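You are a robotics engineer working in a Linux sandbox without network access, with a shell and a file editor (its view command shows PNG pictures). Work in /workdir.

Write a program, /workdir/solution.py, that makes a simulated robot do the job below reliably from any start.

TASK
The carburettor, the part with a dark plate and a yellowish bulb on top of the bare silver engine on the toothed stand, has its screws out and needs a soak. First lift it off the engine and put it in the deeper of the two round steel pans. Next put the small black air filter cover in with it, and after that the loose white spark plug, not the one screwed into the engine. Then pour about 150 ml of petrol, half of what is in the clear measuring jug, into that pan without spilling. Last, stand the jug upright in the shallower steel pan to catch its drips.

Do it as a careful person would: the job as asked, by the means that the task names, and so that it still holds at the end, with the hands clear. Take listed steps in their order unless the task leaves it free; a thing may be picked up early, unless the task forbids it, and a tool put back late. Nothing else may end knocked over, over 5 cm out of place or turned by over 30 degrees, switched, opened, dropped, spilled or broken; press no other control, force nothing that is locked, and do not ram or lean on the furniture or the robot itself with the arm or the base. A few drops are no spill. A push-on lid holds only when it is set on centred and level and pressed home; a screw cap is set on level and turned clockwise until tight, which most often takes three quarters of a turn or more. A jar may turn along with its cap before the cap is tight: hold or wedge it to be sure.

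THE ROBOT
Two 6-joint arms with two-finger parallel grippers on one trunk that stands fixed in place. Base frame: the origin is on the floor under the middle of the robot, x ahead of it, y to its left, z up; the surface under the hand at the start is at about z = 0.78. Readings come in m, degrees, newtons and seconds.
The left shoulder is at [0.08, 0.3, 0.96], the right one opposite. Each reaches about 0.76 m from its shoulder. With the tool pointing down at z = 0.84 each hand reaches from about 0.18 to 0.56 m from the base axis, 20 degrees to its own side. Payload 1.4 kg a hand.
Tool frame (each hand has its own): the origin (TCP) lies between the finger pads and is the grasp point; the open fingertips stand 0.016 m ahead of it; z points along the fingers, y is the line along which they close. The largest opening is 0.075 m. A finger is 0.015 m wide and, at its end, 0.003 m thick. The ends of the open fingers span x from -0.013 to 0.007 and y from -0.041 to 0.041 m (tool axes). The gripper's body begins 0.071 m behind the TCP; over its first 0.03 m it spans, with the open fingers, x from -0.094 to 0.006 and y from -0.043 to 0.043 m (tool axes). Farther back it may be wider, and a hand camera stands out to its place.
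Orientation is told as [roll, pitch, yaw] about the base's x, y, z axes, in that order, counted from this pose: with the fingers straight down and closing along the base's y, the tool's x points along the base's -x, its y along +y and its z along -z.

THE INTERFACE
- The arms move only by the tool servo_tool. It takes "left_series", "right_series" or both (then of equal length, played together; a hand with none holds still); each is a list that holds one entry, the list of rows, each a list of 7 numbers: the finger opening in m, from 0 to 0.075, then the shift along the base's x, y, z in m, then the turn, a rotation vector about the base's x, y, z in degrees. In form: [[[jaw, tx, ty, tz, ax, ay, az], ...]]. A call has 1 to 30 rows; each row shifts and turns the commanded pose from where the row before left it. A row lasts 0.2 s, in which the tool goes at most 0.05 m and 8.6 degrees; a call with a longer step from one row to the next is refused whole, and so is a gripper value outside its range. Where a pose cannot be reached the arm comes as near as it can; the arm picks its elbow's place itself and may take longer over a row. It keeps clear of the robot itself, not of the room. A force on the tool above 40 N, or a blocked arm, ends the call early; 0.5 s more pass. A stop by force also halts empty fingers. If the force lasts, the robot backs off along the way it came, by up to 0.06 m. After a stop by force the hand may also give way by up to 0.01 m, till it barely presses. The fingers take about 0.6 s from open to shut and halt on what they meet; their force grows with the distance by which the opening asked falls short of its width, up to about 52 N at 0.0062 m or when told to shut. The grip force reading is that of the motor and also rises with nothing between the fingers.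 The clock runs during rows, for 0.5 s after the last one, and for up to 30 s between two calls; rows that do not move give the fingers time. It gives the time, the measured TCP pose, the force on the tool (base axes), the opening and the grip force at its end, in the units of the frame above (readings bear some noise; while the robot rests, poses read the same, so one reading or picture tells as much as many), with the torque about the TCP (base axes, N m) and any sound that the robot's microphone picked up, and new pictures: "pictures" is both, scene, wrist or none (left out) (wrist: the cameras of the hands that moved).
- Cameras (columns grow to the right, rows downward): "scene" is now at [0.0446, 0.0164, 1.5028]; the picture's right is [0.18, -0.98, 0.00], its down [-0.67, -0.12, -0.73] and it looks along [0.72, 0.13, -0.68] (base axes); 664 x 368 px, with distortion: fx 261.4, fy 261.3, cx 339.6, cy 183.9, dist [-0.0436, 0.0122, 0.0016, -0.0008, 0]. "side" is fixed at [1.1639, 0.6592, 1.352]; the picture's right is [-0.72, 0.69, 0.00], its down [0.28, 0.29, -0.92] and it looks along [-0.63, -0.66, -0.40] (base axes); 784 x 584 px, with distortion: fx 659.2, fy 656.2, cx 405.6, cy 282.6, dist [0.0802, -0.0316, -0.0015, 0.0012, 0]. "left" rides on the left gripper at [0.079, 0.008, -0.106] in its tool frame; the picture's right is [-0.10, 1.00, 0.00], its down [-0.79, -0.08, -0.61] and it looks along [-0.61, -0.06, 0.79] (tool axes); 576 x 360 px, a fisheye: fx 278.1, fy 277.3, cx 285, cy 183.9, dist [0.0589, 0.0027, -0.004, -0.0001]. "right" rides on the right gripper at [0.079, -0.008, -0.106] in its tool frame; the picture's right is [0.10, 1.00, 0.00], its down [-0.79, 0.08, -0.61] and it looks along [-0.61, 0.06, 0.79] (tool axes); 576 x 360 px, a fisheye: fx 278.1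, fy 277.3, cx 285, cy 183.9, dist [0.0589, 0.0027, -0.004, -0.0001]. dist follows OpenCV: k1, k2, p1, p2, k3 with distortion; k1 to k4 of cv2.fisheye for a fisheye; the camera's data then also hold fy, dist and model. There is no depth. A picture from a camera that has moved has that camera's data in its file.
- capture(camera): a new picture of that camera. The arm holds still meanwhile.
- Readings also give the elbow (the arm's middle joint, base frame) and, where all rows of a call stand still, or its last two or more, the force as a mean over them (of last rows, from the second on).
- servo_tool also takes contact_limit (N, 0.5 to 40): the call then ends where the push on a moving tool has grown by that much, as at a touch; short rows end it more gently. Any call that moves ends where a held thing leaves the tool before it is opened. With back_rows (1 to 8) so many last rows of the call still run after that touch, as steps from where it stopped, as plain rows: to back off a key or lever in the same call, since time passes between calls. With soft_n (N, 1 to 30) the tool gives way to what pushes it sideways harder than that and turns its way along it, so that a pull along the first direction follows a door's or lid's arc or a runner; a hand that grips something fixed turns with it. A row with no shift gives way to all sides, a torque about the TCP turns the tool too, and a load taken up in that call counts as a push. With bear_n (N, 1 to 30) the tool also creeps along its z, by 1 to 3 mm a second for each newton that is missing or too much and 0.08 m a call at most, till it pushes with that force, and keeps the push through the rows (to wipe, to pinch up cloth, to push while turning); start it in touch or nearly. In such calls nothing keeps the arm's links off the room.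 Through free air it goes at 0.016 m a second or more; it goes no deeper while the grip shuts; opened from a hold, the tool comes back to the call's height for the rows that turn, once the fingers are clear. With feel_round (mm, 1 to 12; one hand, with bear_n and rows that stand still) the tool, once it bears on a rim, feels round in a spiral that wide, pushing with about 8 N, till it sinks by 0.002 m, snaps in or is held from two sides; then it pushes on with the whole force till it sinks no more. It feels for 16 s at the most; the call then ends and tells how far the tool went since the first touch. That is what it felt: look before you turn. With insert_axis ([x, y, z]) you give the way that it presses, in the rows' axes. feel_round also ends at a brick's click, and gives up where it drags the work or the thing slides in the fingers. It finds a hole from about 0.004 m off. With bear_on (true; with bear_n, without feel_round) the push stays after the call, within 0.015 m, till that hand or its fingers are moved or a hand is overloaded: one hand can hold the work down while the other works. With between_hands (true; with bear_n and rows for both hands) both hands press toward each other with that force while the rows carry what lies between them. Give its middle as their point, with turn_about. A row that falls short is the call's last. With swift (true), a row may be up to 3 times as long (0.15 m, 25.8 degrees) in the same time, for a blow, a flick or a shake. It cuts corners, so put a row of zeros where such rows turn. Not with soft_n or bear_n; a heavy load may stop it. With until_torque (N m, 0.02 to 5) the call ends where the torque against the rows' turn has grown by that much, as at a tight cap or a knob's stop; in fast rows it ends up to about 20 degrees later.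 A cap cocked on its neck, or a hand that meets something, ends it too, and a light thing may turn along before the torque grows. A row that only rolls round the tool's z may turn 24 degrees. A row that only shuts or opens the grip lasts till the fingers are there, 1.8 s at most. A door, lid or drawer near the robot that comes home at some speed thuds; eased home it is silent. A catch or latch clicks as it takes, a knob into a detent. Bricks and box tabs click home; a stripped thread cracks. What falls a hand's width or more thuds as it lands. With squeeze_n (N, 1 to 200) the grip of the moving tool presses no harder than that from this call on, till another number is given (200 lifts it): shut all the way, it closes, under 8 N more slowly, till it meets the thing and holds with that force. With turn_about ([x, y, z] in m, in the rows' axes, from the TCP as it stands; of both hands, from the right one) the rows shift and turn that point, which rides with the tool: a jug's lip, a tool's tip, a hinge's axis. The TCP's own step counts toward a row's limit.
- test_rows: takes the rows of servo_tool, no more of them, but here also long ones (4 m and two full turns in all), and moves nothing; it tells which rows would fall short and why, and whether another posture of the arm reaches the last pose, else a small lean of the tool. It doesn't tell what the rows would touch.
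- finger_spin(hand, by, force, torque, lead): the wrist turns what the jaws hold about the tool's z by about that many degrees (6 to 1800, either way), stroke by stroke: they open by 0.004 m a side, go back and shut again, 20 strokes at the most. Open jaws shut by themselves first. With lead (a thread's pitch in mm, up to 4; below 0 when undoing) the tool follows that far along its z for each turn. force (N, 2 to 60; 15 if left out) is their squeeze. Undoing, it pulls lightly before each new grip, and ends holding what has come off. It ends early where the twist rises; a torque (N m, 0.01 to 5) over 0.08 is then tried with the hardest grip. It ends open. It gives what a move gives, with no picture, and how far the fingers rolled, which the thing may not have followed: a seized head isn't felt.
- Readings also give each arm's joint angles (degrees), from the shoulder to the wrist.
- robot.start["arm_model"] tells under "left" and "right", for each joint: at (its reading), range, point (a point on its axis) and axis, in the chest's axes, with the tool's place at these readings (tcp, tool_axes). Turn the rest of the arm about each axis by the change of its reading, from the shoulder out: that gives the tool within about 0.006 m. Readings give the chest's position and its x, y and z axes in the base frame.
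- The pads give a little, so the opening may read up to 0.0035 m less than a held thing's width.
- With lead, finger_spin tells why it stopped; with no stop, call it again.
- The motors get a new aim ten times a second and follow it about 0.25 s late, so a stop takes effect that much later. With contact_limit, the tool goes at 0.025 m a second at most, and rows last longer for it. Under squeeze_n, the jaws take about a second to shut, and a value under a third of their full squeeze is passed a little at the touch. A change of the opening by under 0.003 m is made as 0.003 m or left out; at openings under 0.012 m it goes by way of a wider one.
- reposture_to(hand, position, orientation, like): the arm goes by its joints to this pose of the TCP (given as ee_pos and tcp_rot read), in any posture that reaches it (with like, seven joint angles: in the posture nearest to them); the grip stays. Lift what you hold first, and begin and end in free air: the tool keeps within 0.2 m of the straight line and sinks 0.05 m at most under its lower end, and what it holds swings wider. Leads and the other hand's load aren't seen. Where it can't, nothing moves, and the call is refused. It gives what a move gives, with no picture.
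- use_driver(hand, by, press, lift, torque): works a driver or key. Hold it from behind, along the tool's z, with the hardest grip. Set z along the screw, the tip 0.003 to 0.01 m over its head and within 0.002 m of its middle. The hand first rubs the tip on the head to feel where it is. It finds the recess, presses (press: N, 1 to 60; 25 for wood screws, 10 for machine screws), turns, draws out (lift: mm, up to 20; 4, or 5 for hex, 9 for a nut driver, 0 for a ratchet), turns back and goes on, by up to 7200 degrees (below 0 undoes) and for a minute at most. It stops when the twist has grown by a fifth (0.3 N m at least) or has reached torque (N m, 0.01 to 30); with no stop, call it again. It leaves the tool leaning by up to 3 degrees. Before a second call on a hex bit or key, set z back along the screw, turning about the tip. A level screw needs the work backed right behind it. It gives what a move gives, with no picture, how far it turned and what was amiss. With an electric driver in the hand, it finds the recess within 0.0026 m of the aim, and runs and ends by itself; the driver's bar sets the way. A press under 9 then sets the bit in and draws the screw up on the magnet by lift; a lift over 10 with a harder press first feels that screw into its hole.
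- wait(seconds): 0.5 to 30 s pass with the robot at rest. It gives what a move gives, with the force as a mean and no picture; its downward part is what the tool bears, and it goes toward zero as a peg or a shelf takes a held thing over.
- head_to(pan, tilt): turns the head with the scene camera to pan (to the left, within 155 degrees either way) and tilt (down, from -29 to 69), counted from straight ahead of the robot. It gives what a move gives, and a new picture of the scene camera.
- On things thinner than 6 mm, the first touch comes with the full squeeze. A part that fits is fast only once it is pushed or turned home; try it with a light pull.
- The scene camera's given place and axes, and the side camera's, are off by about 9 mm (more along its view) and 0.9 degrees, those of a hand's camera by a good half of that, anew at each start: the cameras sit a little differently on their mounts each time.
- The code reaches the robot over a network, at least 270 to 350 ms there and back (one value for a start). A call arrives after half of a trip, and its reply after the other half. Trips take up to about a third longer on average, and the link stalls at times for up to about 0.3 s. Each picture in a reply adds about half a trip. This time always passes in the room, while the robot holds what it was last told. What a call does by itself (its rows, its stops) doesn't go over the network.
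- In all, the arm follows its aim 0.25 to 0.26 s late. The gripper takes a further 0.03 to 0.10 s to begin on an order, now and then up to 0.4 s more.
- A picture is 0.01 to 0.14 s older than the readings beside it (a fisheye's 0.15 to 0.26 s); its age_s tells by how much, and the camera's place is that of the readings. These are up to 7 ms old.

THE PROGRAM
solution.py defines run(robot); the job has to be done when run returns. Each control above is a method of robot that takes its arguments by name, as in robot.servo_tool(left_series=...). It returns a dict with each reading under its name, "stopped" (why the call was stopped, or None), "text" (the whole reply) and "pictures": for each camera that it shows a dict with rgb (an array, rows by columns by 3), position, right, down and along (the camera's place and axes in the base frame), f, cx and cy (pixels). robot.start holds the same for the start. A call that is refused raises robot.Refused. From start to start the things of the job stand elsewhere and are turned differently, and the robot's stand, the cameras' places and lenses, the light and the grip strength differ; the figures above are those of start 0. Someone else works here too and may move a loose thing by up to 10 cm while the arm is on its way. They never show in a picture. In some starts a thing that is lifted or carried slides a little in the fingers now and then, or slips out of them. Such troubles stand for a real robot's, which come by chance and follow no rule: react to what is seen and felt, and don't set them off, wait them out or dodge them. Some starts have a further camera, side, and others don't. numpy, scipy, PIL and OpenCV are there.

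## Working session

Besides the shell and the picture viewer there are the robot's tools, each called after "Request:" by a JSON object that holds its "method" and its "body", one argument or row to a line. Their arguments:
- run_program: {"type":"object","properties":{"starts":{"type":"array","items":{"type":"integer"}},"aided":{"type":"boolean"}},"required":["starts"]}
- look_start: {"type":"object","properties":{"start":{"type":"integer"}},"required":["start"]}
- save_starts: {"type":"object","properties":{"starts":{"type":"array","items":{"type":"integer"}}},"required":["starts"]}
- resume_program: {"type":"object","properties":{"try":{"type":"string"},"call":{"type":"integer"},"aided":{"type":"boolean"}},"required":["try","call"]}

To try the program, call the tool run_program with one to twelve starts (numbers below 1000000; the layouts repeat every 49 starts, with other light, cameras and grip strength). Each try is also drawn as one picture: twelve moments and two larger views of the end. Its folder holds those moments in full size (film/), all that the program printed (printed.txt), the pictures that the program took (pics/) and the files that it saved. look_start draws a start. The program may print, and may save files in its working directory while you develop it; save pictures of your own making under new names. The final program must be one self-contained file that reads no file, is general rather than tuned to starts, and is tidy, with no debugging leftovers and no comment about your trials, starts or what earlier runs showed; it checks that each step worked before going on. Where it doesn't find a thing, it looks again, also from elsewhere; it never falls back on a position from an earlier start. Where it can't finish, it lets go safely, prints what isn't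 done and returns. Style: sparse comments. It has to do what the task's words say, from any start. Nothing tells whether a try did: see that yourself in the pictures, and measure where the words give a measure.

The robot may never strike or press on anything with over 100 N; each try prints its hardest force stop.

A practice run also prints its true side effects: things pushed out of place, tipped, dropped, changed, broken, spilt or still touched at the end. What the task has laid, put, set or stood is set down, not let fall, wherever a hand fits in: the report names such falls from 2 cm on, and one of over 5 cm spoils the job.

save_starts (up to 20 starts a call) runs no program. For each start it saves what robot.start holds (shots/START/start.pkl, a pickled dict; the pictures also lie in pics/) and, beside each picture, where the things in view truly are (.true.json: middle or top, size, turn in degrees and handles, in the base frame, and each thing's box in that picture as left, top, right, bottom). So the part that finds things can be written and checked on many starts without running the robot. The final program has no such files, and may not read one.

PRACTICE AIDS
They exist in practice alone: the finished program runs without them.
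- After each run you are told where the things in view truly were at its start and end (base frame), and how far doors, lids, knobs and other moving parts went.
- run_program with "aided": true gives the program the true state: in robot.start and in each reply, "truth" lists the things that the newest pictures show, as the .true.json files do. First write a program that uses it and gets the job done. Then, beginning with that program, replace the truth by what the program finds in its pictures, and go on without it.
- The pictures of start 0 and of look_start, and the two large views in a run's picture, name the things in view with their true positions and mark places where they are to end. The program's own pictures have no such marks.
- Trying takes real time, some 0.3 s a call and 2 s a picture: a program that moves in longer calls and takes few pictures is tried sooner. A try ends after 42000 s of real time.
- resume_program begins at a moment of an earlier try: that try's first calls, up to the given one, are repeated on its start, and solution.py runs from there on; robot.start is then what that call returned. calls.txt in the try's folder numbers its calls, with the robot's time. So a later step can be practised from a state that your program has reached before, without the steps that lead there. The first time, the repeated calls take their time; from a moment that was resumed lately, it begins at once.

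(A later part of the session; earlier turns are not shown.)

```bash
cd /workdir && ls && ls runs | tail -20 && wc -l src/*
```

```text
drops.json
exp
fuzz
map.pkl
mode.txt
old
pics
prep.pkl
runs
shots
shots_x
solution.py
src
start0
tools
v
031_start399
031_start400
031_start401
031_start403
031_start404
033_start403
033_start405
033_start406
033_start407
033_start408
034_start409
034_start410
034_start411
034_start412
034_start413
034_start415
034_start416
034_start417
034_start418
034_start419
   247 src/a_geom.py
   288 src/b_calib.py
   150 src/c_arm.py
   198 src/d_plan.py
   295 src/e_fit.py
   113 src/f_things.py
   256 src/g_scene.py
   662 src/h_job.py
  2209 total
```

```bash
cd /workdir && cat src/h_job.py
```

```text
from g_scene import *
POUR_ML = 150.0
# At this tilt the jug holds 150 ml; each degree more or less changes that by so much.
HALF_TILT, ML_PER_DEGREE = 69.1, 15.5
LIP_OUT = 0.053
# The pads lie along the handle's bar, which slopes outwards a little.
HANDLE = pose(rot(Y * math.radians(2.6)) @ tool_axes(90, 66), (0.0945, 0.005, 0.078))
# bearing, distance and height of the tool from the arm's foot; its azimuth, lean and roll
SURVEY = [(25, 0.42, 0.99, 0, 8, 0), (35, 0.47, 0.985, 10, 8, 70), (20, 0.50, 1.03, 0, 28, -10),
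          (30, 0.38, 1.0, -25, 12, -70), (45, 0.44, 0.985, -15, 0, 30), (22, 0.40, 1.02, 25, 18, 40),
          (28, 0.42, 0.985, -10, 20, -45), (15, 0.36, 0.99, 0, 35, 0)]


def required(result, reason):
    if result is None:
        raise Trouble(reason)
    return result


class Worker:
    """Moving about, looking for things and picking them up."""

    def __init__(self, robot):
        self.rig = Rig(robot)
        self.cal, self.scene = self.rig.cal, Scene(self.rig)
        self.overview = None

    def reach(self, arm, T, margin=0.025):
        arm.own = np.zeros(6)
        for margin in (margin, margin, 0.012, 0.006):
            path = self.scene.route(arm, self.cal.joints_for(arm.side, T), margin)
            if path is not None and arm.play(path):
                return True
        return False

    def go(self, arm, T, margin=0.025):
        if arm.holds("jug"):
            self.carry(arm, T)
        elif not self.reach(arm, T, margin):
            raise Trouble("no free way for the arm")

    def carry(self, arm, T):
        """Takes the jug to a pose without tipping it, no higher than it must go."""
        arm.own = np.zeros(6)
        here, options = self.cal.true_tool(arm.side, arm.chain.within(arm.q)), []
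        for rise, aside in itertools.product(np.arange(0, 0.15, 0.02), square(0.06, 0.06)):
            z = max(here[2, 3], T[2, 3]) + rise
            A, B = (pose(P[:3, :3], np.r_[P[:2, 3], z]) for P in (here, T))
            stops = [here, A, shifted(blend(A, B, 0.5), aside), B, T]
            poses = [blend(P, Q, s) for P, Q in (stops[1:3], stops[2:4]) for s in np.linspace(0, 1, 9)]
            options.append((100 * rise + 50 * np.linalg.norm(aside), poses, stops))
        stops = required(self.scene.choose(arm, options, touch=("bench",), room=0.5, least=0.008), "no way for the jug")
        arm.follow(np.vstack([line(A, B) for A, B in zip(stops, stops[1:])]))

    def withdraw(self, arm, far=0.06, rises=(0, 0.25, 0.5, 0.75, 1)):
        """Draws the hand back, or up, by the way that leaves it most room."""
        here = arm.tool
        paths = [line(here, shifted(here, far * unit(rise * UP - (1 - rise) * here[:3, 2]))) for rise in rises]
        gaps = [self.scene.clearance(arm, self.cal.joints_for(arm.side, path)) for path in paths]
        k = np.argmax([np.minimum(g, 0.004).sum() for g in gaps])
        if gaps[k][0] > -1:
            arm.follow(paths[k][gaps[k] > -1], 0.008)

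    @staticmethod
    def parked(arm):
        if arm.load:
            return shifted(arm.load.origin, UP * 0.035)
        out = np.sign(arm.foot[1])
        return pose(tool_axes(60 * out, 17), np.r_[arm.foot[:2], 1.03] + heading(60 * out) * 0.25)

    def park(self, but=None):
        for arm in self.rig.arms:
            if arm is not but and gap(arm.tool, self.parked(arm))[0] > 0.05:
                self.go(arm, self.parked(arm))

    def clear_the_view(self):
        for arm in self.rig.arms:
            start = arm.read
            raised = [pose(rot(-Y * lean) @ start[:3, :3], np.r_[start[:2, 3] - (0.015, 0), max(start[2, 3], 1.01)])
                      for lean in np.radians(np.arange(0, 40, 2))]
            q = arm.chain.solve(np.array(raised))
            q = q[np.argmax(arm.chain.room(q) > 3)]
            arm.play(np.vstack([np.linspace(arm.q, q, 6)[1:], np.linspace(q, arm.chain.solve(self.parked(arm)), 14)]))

    def survey(self):
        """Calibrates the cameras and arms from above everything but the engine."""
        scene, cal = self.scene, self.cal
        cal.overview = scene.look(*AHEAD)
        scene.note("carb", required(next(iter(scene.guesses("carb", cal.overview)), None), "no engine in sight"))
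        scene.things["clutter"] = (np.eye(4), [("box", (0.2, -1, 0), (1.5, 1, BENCH + 0.135))])
        for arm in self.rig.arms:
            out = np.sign(arm.foot[1])
            for swing, far, z, turn, lean, roll in SURVEY:
                options = [(0.3 * aside + 0.2 * more, [T], T) for aside in (0, 12, 25, 40) for more in (0, 7, 14)
                           for way in [out * (swing - 25 + aside)]
                           for T in [pose(tool_axes(way + out * turn, lean + more, out * roll),
                                          np.r_[arm.foot[:2], z] + heading(way) * far)]
                           if scene.distance(T[:3, 3], ("clutter",)) > 0.12]
                T = scene.choose(arm, options, least=0.035)
                if T is not None:
                    self.go(arm, T, 0.04)
                    cal.shots[arm.side].append(arm.shoot())
            self.go(arm, self.parked(arm), 0.04)
        if min(cal.solve().values()) < 3:
            raise Trouble("the hands' pictures do not match the head's")
        scene.find_edge(cal.overview)
        for name in KINDS:
            for guess in scene.guesses(name, cal.overview)[:1]:
                scene.note(name, guess)
        # The clear jug is easy to mistake from afar, and no arm may go low before its place is sure.
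        self.seek("jug", self.rig.right)
        del scene.things["clutter"]

    def look_at(self, arm, point, far, sides=(-35, 0, 35)):
        """Pictures of a place from several sides."""
        shots = []
        for side in sides:
            options = [(0.2 * abs(lean - 12) + 60 * more + 0.3 * abs(side - turn), [T], T)
                       for lean in range(-4, 62, 8) for more in (0, 0.04, 0.08, 0.14) for turn in {side, side / 2}
                       for T in [aimed(point, far + more, bearing(point - arm.foot) + turn, lean)]]
            T = self.scene.choose(arm, options, least=0.025)
            if T is not None and self.reach(arm, T):
                shots.append(arm.shoot())
        if shots:
            self.cal.learn(shots)
        return shots

    def arms_by_reach(self, point):
        return sorted(self.rig.arms, key=lambda arm: np.linalg.norm(point - arm.foot))

    def inspect(self, name, guess, arm):
        """The score and pose of a thing, from close pictures of the place where it may be."""
        shape = KINDS[name].shape
        for _ in range(2):
            point, shots = apply(guess, shape.middle), []
            if not any(other.load for other in self.rig.arms):
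                looker = arm or self.arms_by_reach(point)[0]
                self.park(but=looker)
                shots = self.look_at(looker, point, 0.21 + 0.8 * shape.radius)
            score, guess = self.scene.identify(name, shots, self.overview, guess)
            if score < 0.4 * KINDS[name].sure or np.linalg.norm(apply(guess, shape.middle) - point) < 0.05:
                break
        return score, guess

    def seek(self, name, arm=None):
        """Searches the head's pictures for a thing and checks the likeliest places from close by."""
        scene, sure = self.scene, KINDS[name].sure
        found = []
        for head, count, enough in ((AHEAD, 1, 1), (AHEAD, 3, LIKELY), ((20, 48), 3, LIKELY), ((-20, 48), 3, LIKELY)):
            self.park()
            self.overview = scene.look(*head)
            for guess in scene.guesses(name, self.overview)[:count]:
                found.append(self.inspect(name, guess, arm))
                if found[-1][0] > sure:
                    break
            score, T = best_of(found)
            if score > enough * sure:
                scene.note(name, T)
                return True
        return False

    def find(self, name, arm=None):
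        if not self.seek(name, arm):
            raise Trouble(f"the {KINDS[name].label} is nowhere to be seen")

    def take(self, arm, name, grasp, width, opening, stops=(0.09, 0.045), lift=0.05):
        """Closes in on a thing, looking again on the way, grips it and lifts it. The grasp is in the thing's axes."""
        scene, kind = self.scene, KINDS[name]
        self.park(but=arm)
        arm.grip(opening)
        self.go(arm, back(scene.where(name) @ grasp, stops[0]), 0.02)
        for far in stops:
            T = back(scene.where(name) @ grasp, far)
            arm.slide(T)
            arm.settle(T)
            if scene.track(name, arm.sight(), scene.look()):
                raise Trouble(f"the {kind.label} has been moved")
        if name in PARTS:
            scene.before[name] = self.overview
        self.close_on(arm, scene.where(name) @ grasp, width)
        H = inv(arm.tool) @ scene.where(name)
        H[1, 3] -= apply(H, grasp[:3, 3])[1]
        arm.load = Load(name, kind.shape.skin(kind.shape.radius / 4), H, arm.tool)
        scene.things[name] = (scene.where(name), [])
        arm.slide(shifted(arm.tool, UP * lift), 0.008)

    def close_on(self, arm, T, width):
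        """Shuts the fingers at a pose. Where their tips catch on something wider, they take hold farther back."""
        opening = arm.jaw
        for retreat in (0, 0.004, 0.008):
            if retreat:
                arm.grip(opening)
            arm.slide(back(T, 0.028), 0.006)
            arm.settle(back(T, 0.028), 0.008)
            if arm.arrive(back(T, retreat), 0.006) > 0.007:
                raise Trouble("the fingers have met something on their way")
            arm.grip(0)
            self.rig.call("wait", seconds=0.6)
            if arm.width < width + 0.005:
                break
        if arm.empty or abs(arm.width - width) > 0.014:
            raise Trouble("the fingers have no proper hold")

    def check_hold(self, arm, shots):
        """Updates the held thing's pose. Tells whether it has slid. The fingers hide too much of the plug."""
        shape, old, H = KINDS[arm.load.name].shape, arm.held, arm.load.pose
        if shape is JUG:
            H = in_hand(shape, shots, H, roll=0)
            H = pose(rot(Z * (HANDLE[2, 1] - H[1, 2]) / H[0, 2])) @ H
        elif shape is not PLUG:
            H = in_hand(shape, shots, H)
        arm.load = arm.load._replace(pose=H)
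        return np.linalg.norm(arm.held - old, axis=1).mean() > 0.005

    def lower_into(self, arm, pan, plan, hover, short=0.012):
        """Takes the held thing over a pan, checks that neither has shifted, and lowers it. Tells whether it is down."""
        scene = self.scene
        if pan in scene.lost:
            self.find(pan)
        for turn in range(5):
            P = plan(arm) @ arm.load.pose
            offset = P[:3, 3] - scene.where(pan)[:3, 3]
            above = shifted(P, UP * hover) @ inv(arm.load.pose)
            self.go(arm, above)
            head = scene.look()
            if scene.hidden(pan, head):
                self.park()
                head = scene.look()
                self.go(arm, above)
            arm.settle(above)
            shot = arm.sight()
            slid = self.check_hold(arm, [shot])
            if not (scene.track(pan, shot, head) or slid and turn < 3):
                break
        else:
            raise Trouble("the pan keeps shifting")
        T = pose(P[:3, :3], scene.where(pan)[:3, 3] + offset) @ inv(arm.load.pose)
        arm.slide(shifted(T, UP * hover), 0.008)
        arm.slide(shifted(T, UP * hover / 2), 0.008)
        arm.settle(shifted(T, UP * hover / 2), 0.008)
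        if arm.arrive(T, 0.004) > short:
            arm.slide(shifted(arm.tool, UP * hover), 0.008)
            return False
        return True

    def release(self, arm, opening):
        self.scene.note(arm.load.name, arm.tool @ arm.load.pose)
        arm.grip(opening)

    def recover(self):
        """Opens hands that have lost their load, and backs the hands away from what they are near."""
        scene = self.scene
        self.rig.call("wait", seconds=1.5)
        for arm in self.rig.arms:
            if arm.load and arm.empty:
                scene.note(arm.load.name, scene.lowered(arm.tool @ arm.load.pose, arm.load.points))
                arm.load = None
            if not arm.load and arm.jaw == 0:
                arm.grip(arm.width + 0.016)
            if arm.holds("jug"):
                self.right_the_jug(arm)
            elif gap(arm.tool, self.parked(arm))[0] > 0.05:
                self.withdraw(arm)

    def right_the_jug(self, arm):
        """Turns the jug upright about its middle, clear of what is under it."""
        P = arm.tool @ arm.load.pose
        turn = np.cross(P[:3, 2], UP) / np.sinc(math.acos(min(P[2, 2], 1)) / np.pi)
        poses = moved(P, apply(P, JUG.middle), np.outer(np.linspace(0, 1, 16), np.r_[turn, 0, 0, 0]))
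        for Q in poses:
            lowest = self.scene.lowered(shifted(Q, UP * 0.08), JUG.skin(0.008), 0.02, ("engine", "trunk"))
            Q[2, 3] = max(Q[2, 3], lowest[2, 3])
        arm.follow(poses @ inv(arm.load.pose))


class Job(Worker):
    """The steps of the task. Each can be begun again after trouble."""

    def __init__(self, robot):
        super().__init__(robot)
        self.full = self.left_over = self.steepest = self.home = None
        self.laid = set()

    def pinch_for(self, arm, name):
        """A grasp of a part as it lies, and its pinch; it leans as the arm will have to over the deep pan."""
        scene, kind = self.scene, KINDS[name]
        P, tin = scene.where(name), scene.where("tin")[:3, 3]
        leans = np.arange(40 if name == "carb" else 30, 56, 5)
        q = self.cal.joints_for(arm.side, [pose(tool_axes(bearing(tin - arm.foot), a), tin + UP * 0.06) for a in leans])
        wanted = leans[np.minimum(arm.chain.room(q), 20 if name == "carb" else 30).argmax()]
        tips = oblong(-0.002, -kind.opening / 2, 0.007, kind.opening / 2, 0.016)
        floor = scene.ground(name, P)[2] + 0.0045
        options = []
        for pinch, sign, roll, yaw in itertools.product(kind.pinches, (1, -1), (0, -5, 5, -10, 10),
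                                                        (0, -10, 10, -20, 20, -32, 32, -45, 45)):
            axes = facing(sign * P[:3, :3] @ pinch.axis)
            axes = rot_z(yaw) @ rot(axes[:, 0] * math.radians(roll)) @ axes[:, [1, 2, 0]]
            pitched = axes @ turns(Y, np.radians(range(0, 360, 5)))
            contacts = apply(P, pinch.point + np.outer((-0.5, 0.5), pinch.axis) * pinch.width)
            for R in pitched[pitched[:, 2, 2] < -0.55]:
                T = pose(R, apply(P, pinch.point) - R @ (0.002, 0, 0.003))
                rise = max(0, floor - apply(T, tips)[:, 2].min())
                T = shifted(T, UP * rise)
                if rise < 0.012 and apply(inv(T), contacts)[:, 2].max() < 0.0135:
                    extra = math.degrees(math.atan2(-R[2, 0], -R[2, 2])) - wanted
                    total = (pinch.cost + 200 * rise + (0.8 if name == "carb" or extra < -8 else 0.25) * abs(extra)
< truncated lines 307-356 >
... in scene.before:
            was = tuple(scene.middle("tin"))
            self.find("tin", self.rig.left)
            if math.dist(was, scene.middle("tin")) > 0.015:
                self.home = self.home or was
        seen = self.seek(name)
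        inside = name in scene.before and scene.in_tin(name)
        if not seen and not inside:
            raise Trouble(f"the {kind.label} is nowhere to be seen")
        choice = next(((arm, *way) for arm in self.arms_by_reach(scene.middle(name))
                       if seen and (way := self.pinch_for(arm, name))), None)
        if inside:
            # What has tumbled into the pan gets one try at being laid down properly.
            if choice is None or name in self.laid:
                return None
            self.laid.add(name)
        arm, grasp, pinch = required(choice, f"no way to grip the {kind.label}")
        self.take(arm, name, grasp, pinch.width, kind.opening)
        # The pads turn the part square to themselves.
        axis = arm.load.pose[:3, :3] @ pinch.axis
        arm.load = arm.load._replace(pose=pose(rot(np.cross(axis, Y) * np.sign(axis[1]))) @ arm.load.pose)
        self.check_hold(arm, [arm.shoot()])
        return arm

    def transfer(self, name):
        arm = next((arm for arm in self.rig.arms if arm.load), None) or self.pick(name)
        if arm is None:
            return
        if not any(self.lower_into(arm, "tin", self.berth, 0.07, short) for short in (0.012, 0.03)):
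            raise Trouble("something is in the way over the deep pan")
        self.release(arm, self.slack(arm))
        self.laid.add(name)
        self.withdraw(arm, 0.07, rises=[1])
        if not self.lies_in_tin(arm, name):
            raise Trouble(f"the {KINDS[name].label} has not stayed in the deep pan")

    def restore_pan(self):
        """Moves the deep pan back to where it stood before a falling part knocked it."""
        self.finish()
        self.find("tin")
        shift = (self.home - self.scene.middle("tin")) * (1, 1, 0)
        ways = [(500 * short, shift - short * unit(shift), 0) for short in (0, 0.01, 0.02)]
        if any(self.move_by_rim(arm, "tin", ring(0.079, 0.048, n=24), ways) for arm in self.arms_by_reach(self.home)):
            self.find("tin")
        if self.pan_astray():
            raise Trouble("the deep pan is not back in its place")

    def pan_astray(self):
        return self.home and math.dist(self.home, self.scene.middle("tin")) > 0.03

    def put_in_pan(self, name):
        self.transfer(name)
        if self.pan_astray() and self.attempt(self.restore_pan, 2):
            self.attempt(self.recover, 1)
            self.attempt(self.finish, 2)

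    def lies_in_tin(self, arm, name):
        """Looks how a part has come to rest. Down in its gap, little shows of the plug."""
        scene, kind = self.scene, KINDS[name]
        shots = self.look_at(arm, scene.middle(name), 0.22, (-25, 25))
        views = shots or [scene.look()]
        score, T = fit(kind.shape, views, scene.where(name), 0.008, 15, blocked=scene.hiding(name), floor=BENCH)
        if name == "plug" and score > 0.3 * kind.sure:
            return True
        if score < 0.9 * kind.sure:
            better, toppled = scene.identify(name, shots, scene.look(), scene.where(name))
            score, T = max(score + 0.02, better), toppled if better > score + 0.35 * kind.sure else T
        if score > LIKELY * kind.sure:
            scene.note(name, T)
        else:
            self.seek(name)
        return scene.in_tin(name)

    def handle_room(self, arm, P):
        """Degrees of joint room for taking a jug at this pose by its handle, or 0."""
        T = P @ HANDLE
        q = self.cal.joints_for(arm.side, [T, back(T, 0.08), shifted(T, UP * 0.08)])
        room = arm.chain.room(q).min()
        return room if room > 8 and self.scene.clearance(arm, q, 0.03, ("jug",)).min() > 0.01 else 0

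    def turn_jug(self, arm):
        """Turns the jug so that its handle comes within reach."""
        P, angles = self.scene.where("jug"), np.arange(-240, 241, 10)
        for shift in sorted(square(0.1, 0.05), key=np.linalg.norm):
            rooms = np.array([self.handle_room(arm, shifted(P, shift) @ pose(rot_z(a))) for a in angles])
            rooms = ndimage.minimum_filter1d(rooms, 3)
            if rooms.any() and P[0, 3] + shift[0] > min(self.scene.edge + 0.05, P[0, 3] - 0.001):
                break
        else:
            raise Trouble("the jug's handle is out of reach")
        ways = [(np.abs(angles[rooms > 0] - angle).min() + 0.03 * abs(angle) - 0.3 * min(room, 30), shift, angle)
                for angle, room in zip(angles, rooms)]
        spots = [heading(at) * 0.058 + UP * 0.137 for at in np.r_[50:131:20, 230:311:20]]
        if not self.move_by_rim(arm, "jug", spots, ways):
            raise Trouble("no way to turn the jug")

    def move_by_rim(self, arm, name, spots, ways):
        """Moves a vessel just off the bench by the best (cost, shift, turn). Tells whether the arm can do any."""
        P, options = self.scene.where(name), []
        for cost, shift, angle in ways:
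            path = np.array([shifted(P, share * shift + UP * 0.016) @ pose(rot_z(share * angle))
                             for share in np.linspace(0, 1, 10)])
            for spot, flip, lean in itertools.product(spots, (90, -90), (0, 10, 20, 30)):
                at = bearing(spot)
                grasp = pose(rot(heading(at + 90) * math.radians(5)) @ tool_axes(at + flip, lean), spot)
                poses = path @ grasp
                options.append((cost + 0.1 * lean, [back(poses[0], 0.06), *poses, back(poses[-1], 0.06)],
                                (grasp, inv(poses[0]) @ poses)))
        choice = self.scene.choose(arm, options, 0.036, touch=(name,))
        if choice is None:
            return False
        grasp, moves = choice
        self.take(arm, name, grasp, 0.005, 0.036, stops=(0.07, 0.045), lift=0.018)
        path = shifted(arm.load.origin, UP * 0.016) @ moves
        arm.follow(np.vstack([line(A, B) for A, B in zip(path, path[1:])]))
        arm.settle(path[-1], 0.01)
        self.set_down(arm, shifted(path[-1], -UP * 0.016))
        return True

    def set_down(self, arm, T):
        arm.arrive(T, 0.004)
        self.release(arm, arm.width + 0.018)
        self.withdraw(arm)

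    def hold_jug(self):
        """Makes sure that the right hand has the jug by its handle."""
        arm = self.rig.right
        if arm.load and gap(inv(arm.load.pose), HANDLE)[0] > 0.05:
            self.put_back(arm)
        for _ in range(4):
            if arm.load:
                return arm
            self.find("jug", arm)
            if self.handle_room(arm, self.scene.where("jug")):
                self.take(arm, "jug", HANDLE, 0.0095, 0.03, stops=(0.08, 0.045), lift=0.035)
                self.check_hold(arm, [arm.shoot()])
            else:
                self.turn_jug(arm)
        raise Trouble("the jug's handle does not come within reach")

    def tilted(self, azimuth, tilts):
        """Poses of the jug with its lip towards the deep pan, as low as the pan and what is in it allow."""
        skin, tin = JUG.skin(0.008), self.scene.where("tin")[:3, 3]
        poses = []
        for tilt in tilts:
            R, early = rot_z(azimuth + 180) @ rot(-Y * math.radians(tilt)), max(0, 1 - tilt / 45)
            P = pose(R, tin + UP * 0.22 - heading(azimuth) * (LIP_OUT + 0.035 * early) - R @ SPOUT)
            poses.append(self.scene.lowered(P, skin, 0.012 + 0.008 * early, ("engine", "trunk")))
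        return np.array(poses)

    def pouring_side(self, arm):
        """The way to pour so that the petrol falls into a gap and not onto the parts."""
        tops = ndimage.gaussian_filter(self.scene.relief(self.scene.where("tin")[:3, 3], 0.06), 4)
        options = []
        for azimuth in range(60, 181, 10):
            i, j = np.round((0.06 - heading(azimuth)[:2] * (LIP_OUT - 0.01)) / CELL).astype(int)
            options.append((0.05 * abs(azimuth - 120) + 500 * (tops[i, j] - BENCH),
                            self.tilted(azimuth, (0, 20, 40, 60, 78)) @ inv(arm.load.pose), azimuth))
        return required(self.scene.choose(arm, options, touch=("bench", "tin") + PARTS), "no way to pour")

    def gauge(self, arm, azimuth, tilts, expected):
        """Reads the volume in the jug from its surface at a few tilts; a faint or surprising reading is repeated."""
        readings = []
        for series in (tilts, np.array(tilts[::-1]) - 4):
            shots = []
            for tilt in series:
                self.tilt_to(arm, azimuth, tilt)
                self.rig.call("wait", seconds=0.8)
                shots.append(arm.shoot())
            self.check_hold(arm, shots)
            readings.append(petrol_in(shots, arm.load.pose, expected))
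            if readings[-1][0] > 0.22 and abs(readings[-1][1] - expected) < 20:
                break
        score, volume = best_of(readings)
        if score < 0.18:
            print("The petrol's level is too faint to read; going by the jug's tilt.")
            return expected
        return volume

    @staticmethod
    def tilt_of(arm):
        P = arm.tool @ arm.load.pose
        return math.degrees(math.atan2(P[2, 0], P[2, 2]))

    def tilt_to(self, arm, azimuth, tilt, step=0.012, turn=3.0):
        start = self.tilt_of(arm)
        poses = self.tilted(azimuth, np.linspace(start, tilt, int(abs(tilt - start) / 3) + 2)[1:]) @ inv(arm.load.pose)
        arm.follow(poses, step, turn)
        return poses[-1]

    def pour(self):
        scene = self.scene
        if not self.rig.right.load:
            self.find("dish", self.rig.right)
            self.find("tin", self.rig.right)
        elif "tin" in scene.lost:
            self.find("tin")
        arm = self.hold_jug()
        azimuth = self.pouring_side(arm)
        self.go(arm, self.tilted(azimuth, [0])[0] @ inv(arm.load.pose))
        if scene.track("tin", arm.shoot(), scene.look()):
            raise Trouble("the deep pan has been moved")
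        volume = self.gauge(arm, azimuth, (22, 30, 38, 46), 2 * POUR_ML if self.steepest is None else POUR_ML)
        self.full = self.full or volume
        wanted = self.full - (POUR_ML + self.full / 2) / 2
        for _ in range(4):
            if volume < wanted + 14:
                break
            self.steepest = (HALF_TILT + (POUR_ML - wanted) / ML_PER_DEGREE if self.steepest is None
                             else self.steepest + min(0.9 * (volume - wanted) / ML_PER_DEGREE, 3))
            arm.settle(self.tilt_to(arm, azimuth, 50))
            shot = arm.shoot()
            if scene.track("tin", shot, scene.look()):
                raise Trouble("the deep pan has been moved")
            self.check_hold(arm, [shot])
            arm.settle(self.tilt_to(arm, azimuth, 53 + max(0, 300 - volume) / 16), 0.012)
            self.tilt_to(arm, azimuth, self.steepest - 2, 0.002, 0.3)
            self.tilt_to(arm, azimuth, self.steepest, 0.001, 0.25)
            self.rig.call("wait", seconds=2.5)
            volume = self.gauge(arm, azimuth, (48, 40, 32, 24), wanted)
        self.tilt_to(arm, azimuth, 0)
        self.left_over = volume
        if volume > wanted + 25:
            raise Trouble("too little has come out")

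    def dish_pose(self, arm):
        """The tool's pose that stands the jug in the shallow pan. To reach a far pan, the jug leans a little."""
        dish, H = self.scene.where("dish")[:3, 3], arm.load.pose
        outward = pose(rot_z(bearing(dish - arm.foot)), dish)
        spots = (0, 0), (-0.006, 0), (-0.012, 0), (-0.009, 0.009), (-0.009, -0.009)
        options = []
        for yaw, lean, spot in itertools.product(range(-180, 1, 5), np.radians((0, 4, 8, 12, 15, 18)), spots):
            T = outward @ pose(rot(-Y * lean) @ rot_z(yaw), (*spot, 0.015 + 0.047 * math.sin(lean))) @ inv(H)
            cost = 40 * lean + 100 * lean ** 2 + 600 * np.hypot(*spot) + 0.04 * abs(yaw + 80)
            options.append((cost, [T, shifted(T, UP * 0.045), back(T, 0.04)], T))
        return required(self.scene.choose(arm, options, touch=("bench", "dish"), room=1),
                        "the shallow pan is out of reach")

    def jug_in_dish(self, arm):
        scene = self.scene
        dish = scene.where("dish")
        shots = self.look_at(arm, apply(dish, UP * 0.07), 0.3, (-20, 20))
        self.park()
        views = shots + [scene.look(*AHEAD)]
        score, P = fit(JUG, views, scene.where("jug"), 0.008, (8, 8, 10), blocked=scene.hiding("jug"))
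        scene.note("jug", P)
        return score > 0.5 * KINDS["jug"].sure and np.hypot(*(P - dish)[:2, 3]) < 0.03 and P[2, 2] > 0.985

    def stand_jug(self):
        arm = self.rig.right
        if not arm.load:
            self.find("jug", arm)
            if not self.handle_room(arm, self.scene.where("jug")) and self.jug_in_dish(arm):
                return
        self.hold_jug()
        if not self.lower_into(arm, "dish", self.dish_pose, 0.045):
            raise Trouble("something is in the way over the shallow pan")
        self.release(arm, 0.026)
        P = self.scene.where("jug")
        self.scene.note("jug", pose(rot_z(bearing(P[:3, 0])), self.scene.ground("jug", P)))
        self.withdraw(arm, 0.045)
        if not self.jug_in_dish(arm):
            raise Trouble("the jug does not stand upright in the shallow pan")

    def put_back(self, arm):
        self.go(arm, self.parked(arm))
        self.set_down(arm, arm.load.origin)

    def attempt(self, step, tries):
        """Gives what went wrong last, or None."""
        reason = None
        for _ in range(tries):
            try:
                if reason:
                    self.recover()
                step()
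                return None
            except Trouble as trouble:
                reason = str(trouble)
                print(f"Trouble: {reason}")
        return reason

    def finish(self):
        for arm in self.rig.arms:
            if arm.load:
                self.put_back(arm)
        self.park()


def run(robot):
    job = Job(robot)
    steps = [("raise the hands", job.clear_the_view, 2),
             ("look the bench over", job.survey, 2),
             ("find the deep pan", lambda: job.find("tin", job.rig.left), 2),
             *((f"put the {KINDS[name].label} in the deep pan", lambda name=name: job.put_in_pan(name), 6)
               for name in PARTS),
             ("pour the petrol", job.pour, 5),
             ("stand the jug in the shallow pan", job.stand_jug, 4)]
    for k, (_, step, tries) in enumerate(steps):
        reason = job.attempt(step, tries)
        if reason:
            print(f"Not done ({reason}): " + "; ".join(text for text, _, _ in steps[k:]))
            job.attempt(job.recover, 1)
            break
    else:
        print(f"Done; poured about {job.full - job.left_over:.0f} of {job.full:.0f} ml.")
    job.attempt(job.finish, 3)
```

```bash
cd /workdir && sed -n 305,358p src/h_job.py
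```

```text
                    extra = math.degrees(math.atan2(-R[2, 0], -R[2, 2])) - wanted
                    total = (pinch.cost + 200 * rise + (0.8 if name == "carb" or extra < -8 else 0.25) * abs(extra)
                             + (2 if name == "cover" else 0.5) * abs(roll) + 10 * abs(R[2, 1])
                             + (0.04 * yaw ** 2 if name == "carb" else 0.4 * abs(yaw)))
                    options.append((total, [back(T, d) for d in (0, 0.02, 0.05, 0.09)] + [shifted(T, UP * 0.05)],
                                    (inv(P) @ T, pinch)))
        return scene.choose(arm, options, kind.opening, touch=("bench",) + PARTS + ("engine",) * (name == "carb"))

    def berth(self, arm):
        """The tool's pose that sets the held part down low and steady in the deep pan."""
        scene, name, H = self.scene, arm.load.name, arm.load.pose
        kind, tin = KINDS[name], scene.where("tin")[:3, 3]
        spare = np.hypot(*np.mgrid[-3:4, -3:4]) < (1.6 if name == "plug" else 3.2)
        tops = ndimage.grey_dilation(scene.relief(tin, 0.14), footprint=spare)
        fingers = thinned(np.vstack([filled(part) for part in finger_outline(self.slack(arm))[:2]]), 0.006)
        centre = apply(H, (-0.006, 0.008, 0.02) if name == "carb" else kind.shape.middle)
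        points = np.vstack([apply(H, kind.shape.skin(0.007)), fingers]) - centre
        carb = scene.where("carb")
        spots = square(0.063 if name == "plug" else 0.03, 0.003)[:, :2]
        aim = tin if name == "carb" else apply(carb, (0.006, -0.002 if carb[2, 2] > 0.9 else 0.012, 0.02))
        astray = 500 * np.linalg.norm(spots + tin[:2] - aim[:2], axis=1) * (name != "plug")
        astray[np.linalg.norm(spots, axis=1) > 0.063] = 1000
        tips = (0, -8, 8, -18, 18) if name == "carb" else (0, -12, 12, -25, 25, -40, 40)
        tries = [(np.hypot(x, y), rot_z(yaw) @ rot(np.radians((x, y, 0))) @ rest[:3, :3])
                 for k, rest in enumerate(kind.rests) for yaw in range(0, 360, 10 if name == "carb" else 20)
                 for x, y in itertools.product(tips if k in (0, len(kind.rests) - 1) else [0], repeat=2)]
        q = self.cal.joints_for(arm.side, [pose(M @ H[:3, :3].T, tin + UP * 0.05) for _, M in tries])
        options = []
        for (tip, M), room in zip(tries, arm.chain.room(q)):
            R = M @ H[:3, :3].T
            if room < 3 or R[2, 2] > -0.5:
                continue
            heights = resting_heights(tops, points @ R.T, spots) + 0.002
            costs = 1000 * (heights - BENCH) + astray
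            if name == "carb":
                costs += tip + 30 * (M[2, 2] < 0.8) + 0.15 * abs(wrap(bearing(M[:, 1]) + 80))
            elif name == "cover":
                costs += 0.6 * tip + 10 * abs(M[:, 0] @ carb[:3, 1])
            for k in np.argsort(costs)[:2]:
                T = pose(R, np.r_[tin[:2] + spots[k], heights[k]] - R @ centre)
                options.append((costs[k], [T, shifted(T, UP * 0.07)], T))
        return required(scene.choose(arm, options, self.slack(arm), touch=("bench", "tin") + PARTS),
                        "no way to reach into the deep pan")

    @staticmethod
    def slack(arm):
        return min(JAW, 1.15 * arm.width + 0.004)

    def pick(self, name):
        """Picks a part up and gives the arm, or None if it may stay where it lies in the deep pan."""
        scene, kind = self.scene, KINDS[name]
        if name in scene.before:
            was = tuple(scene.middle("tin"))
            self.find("tin", self.rig.left)
```

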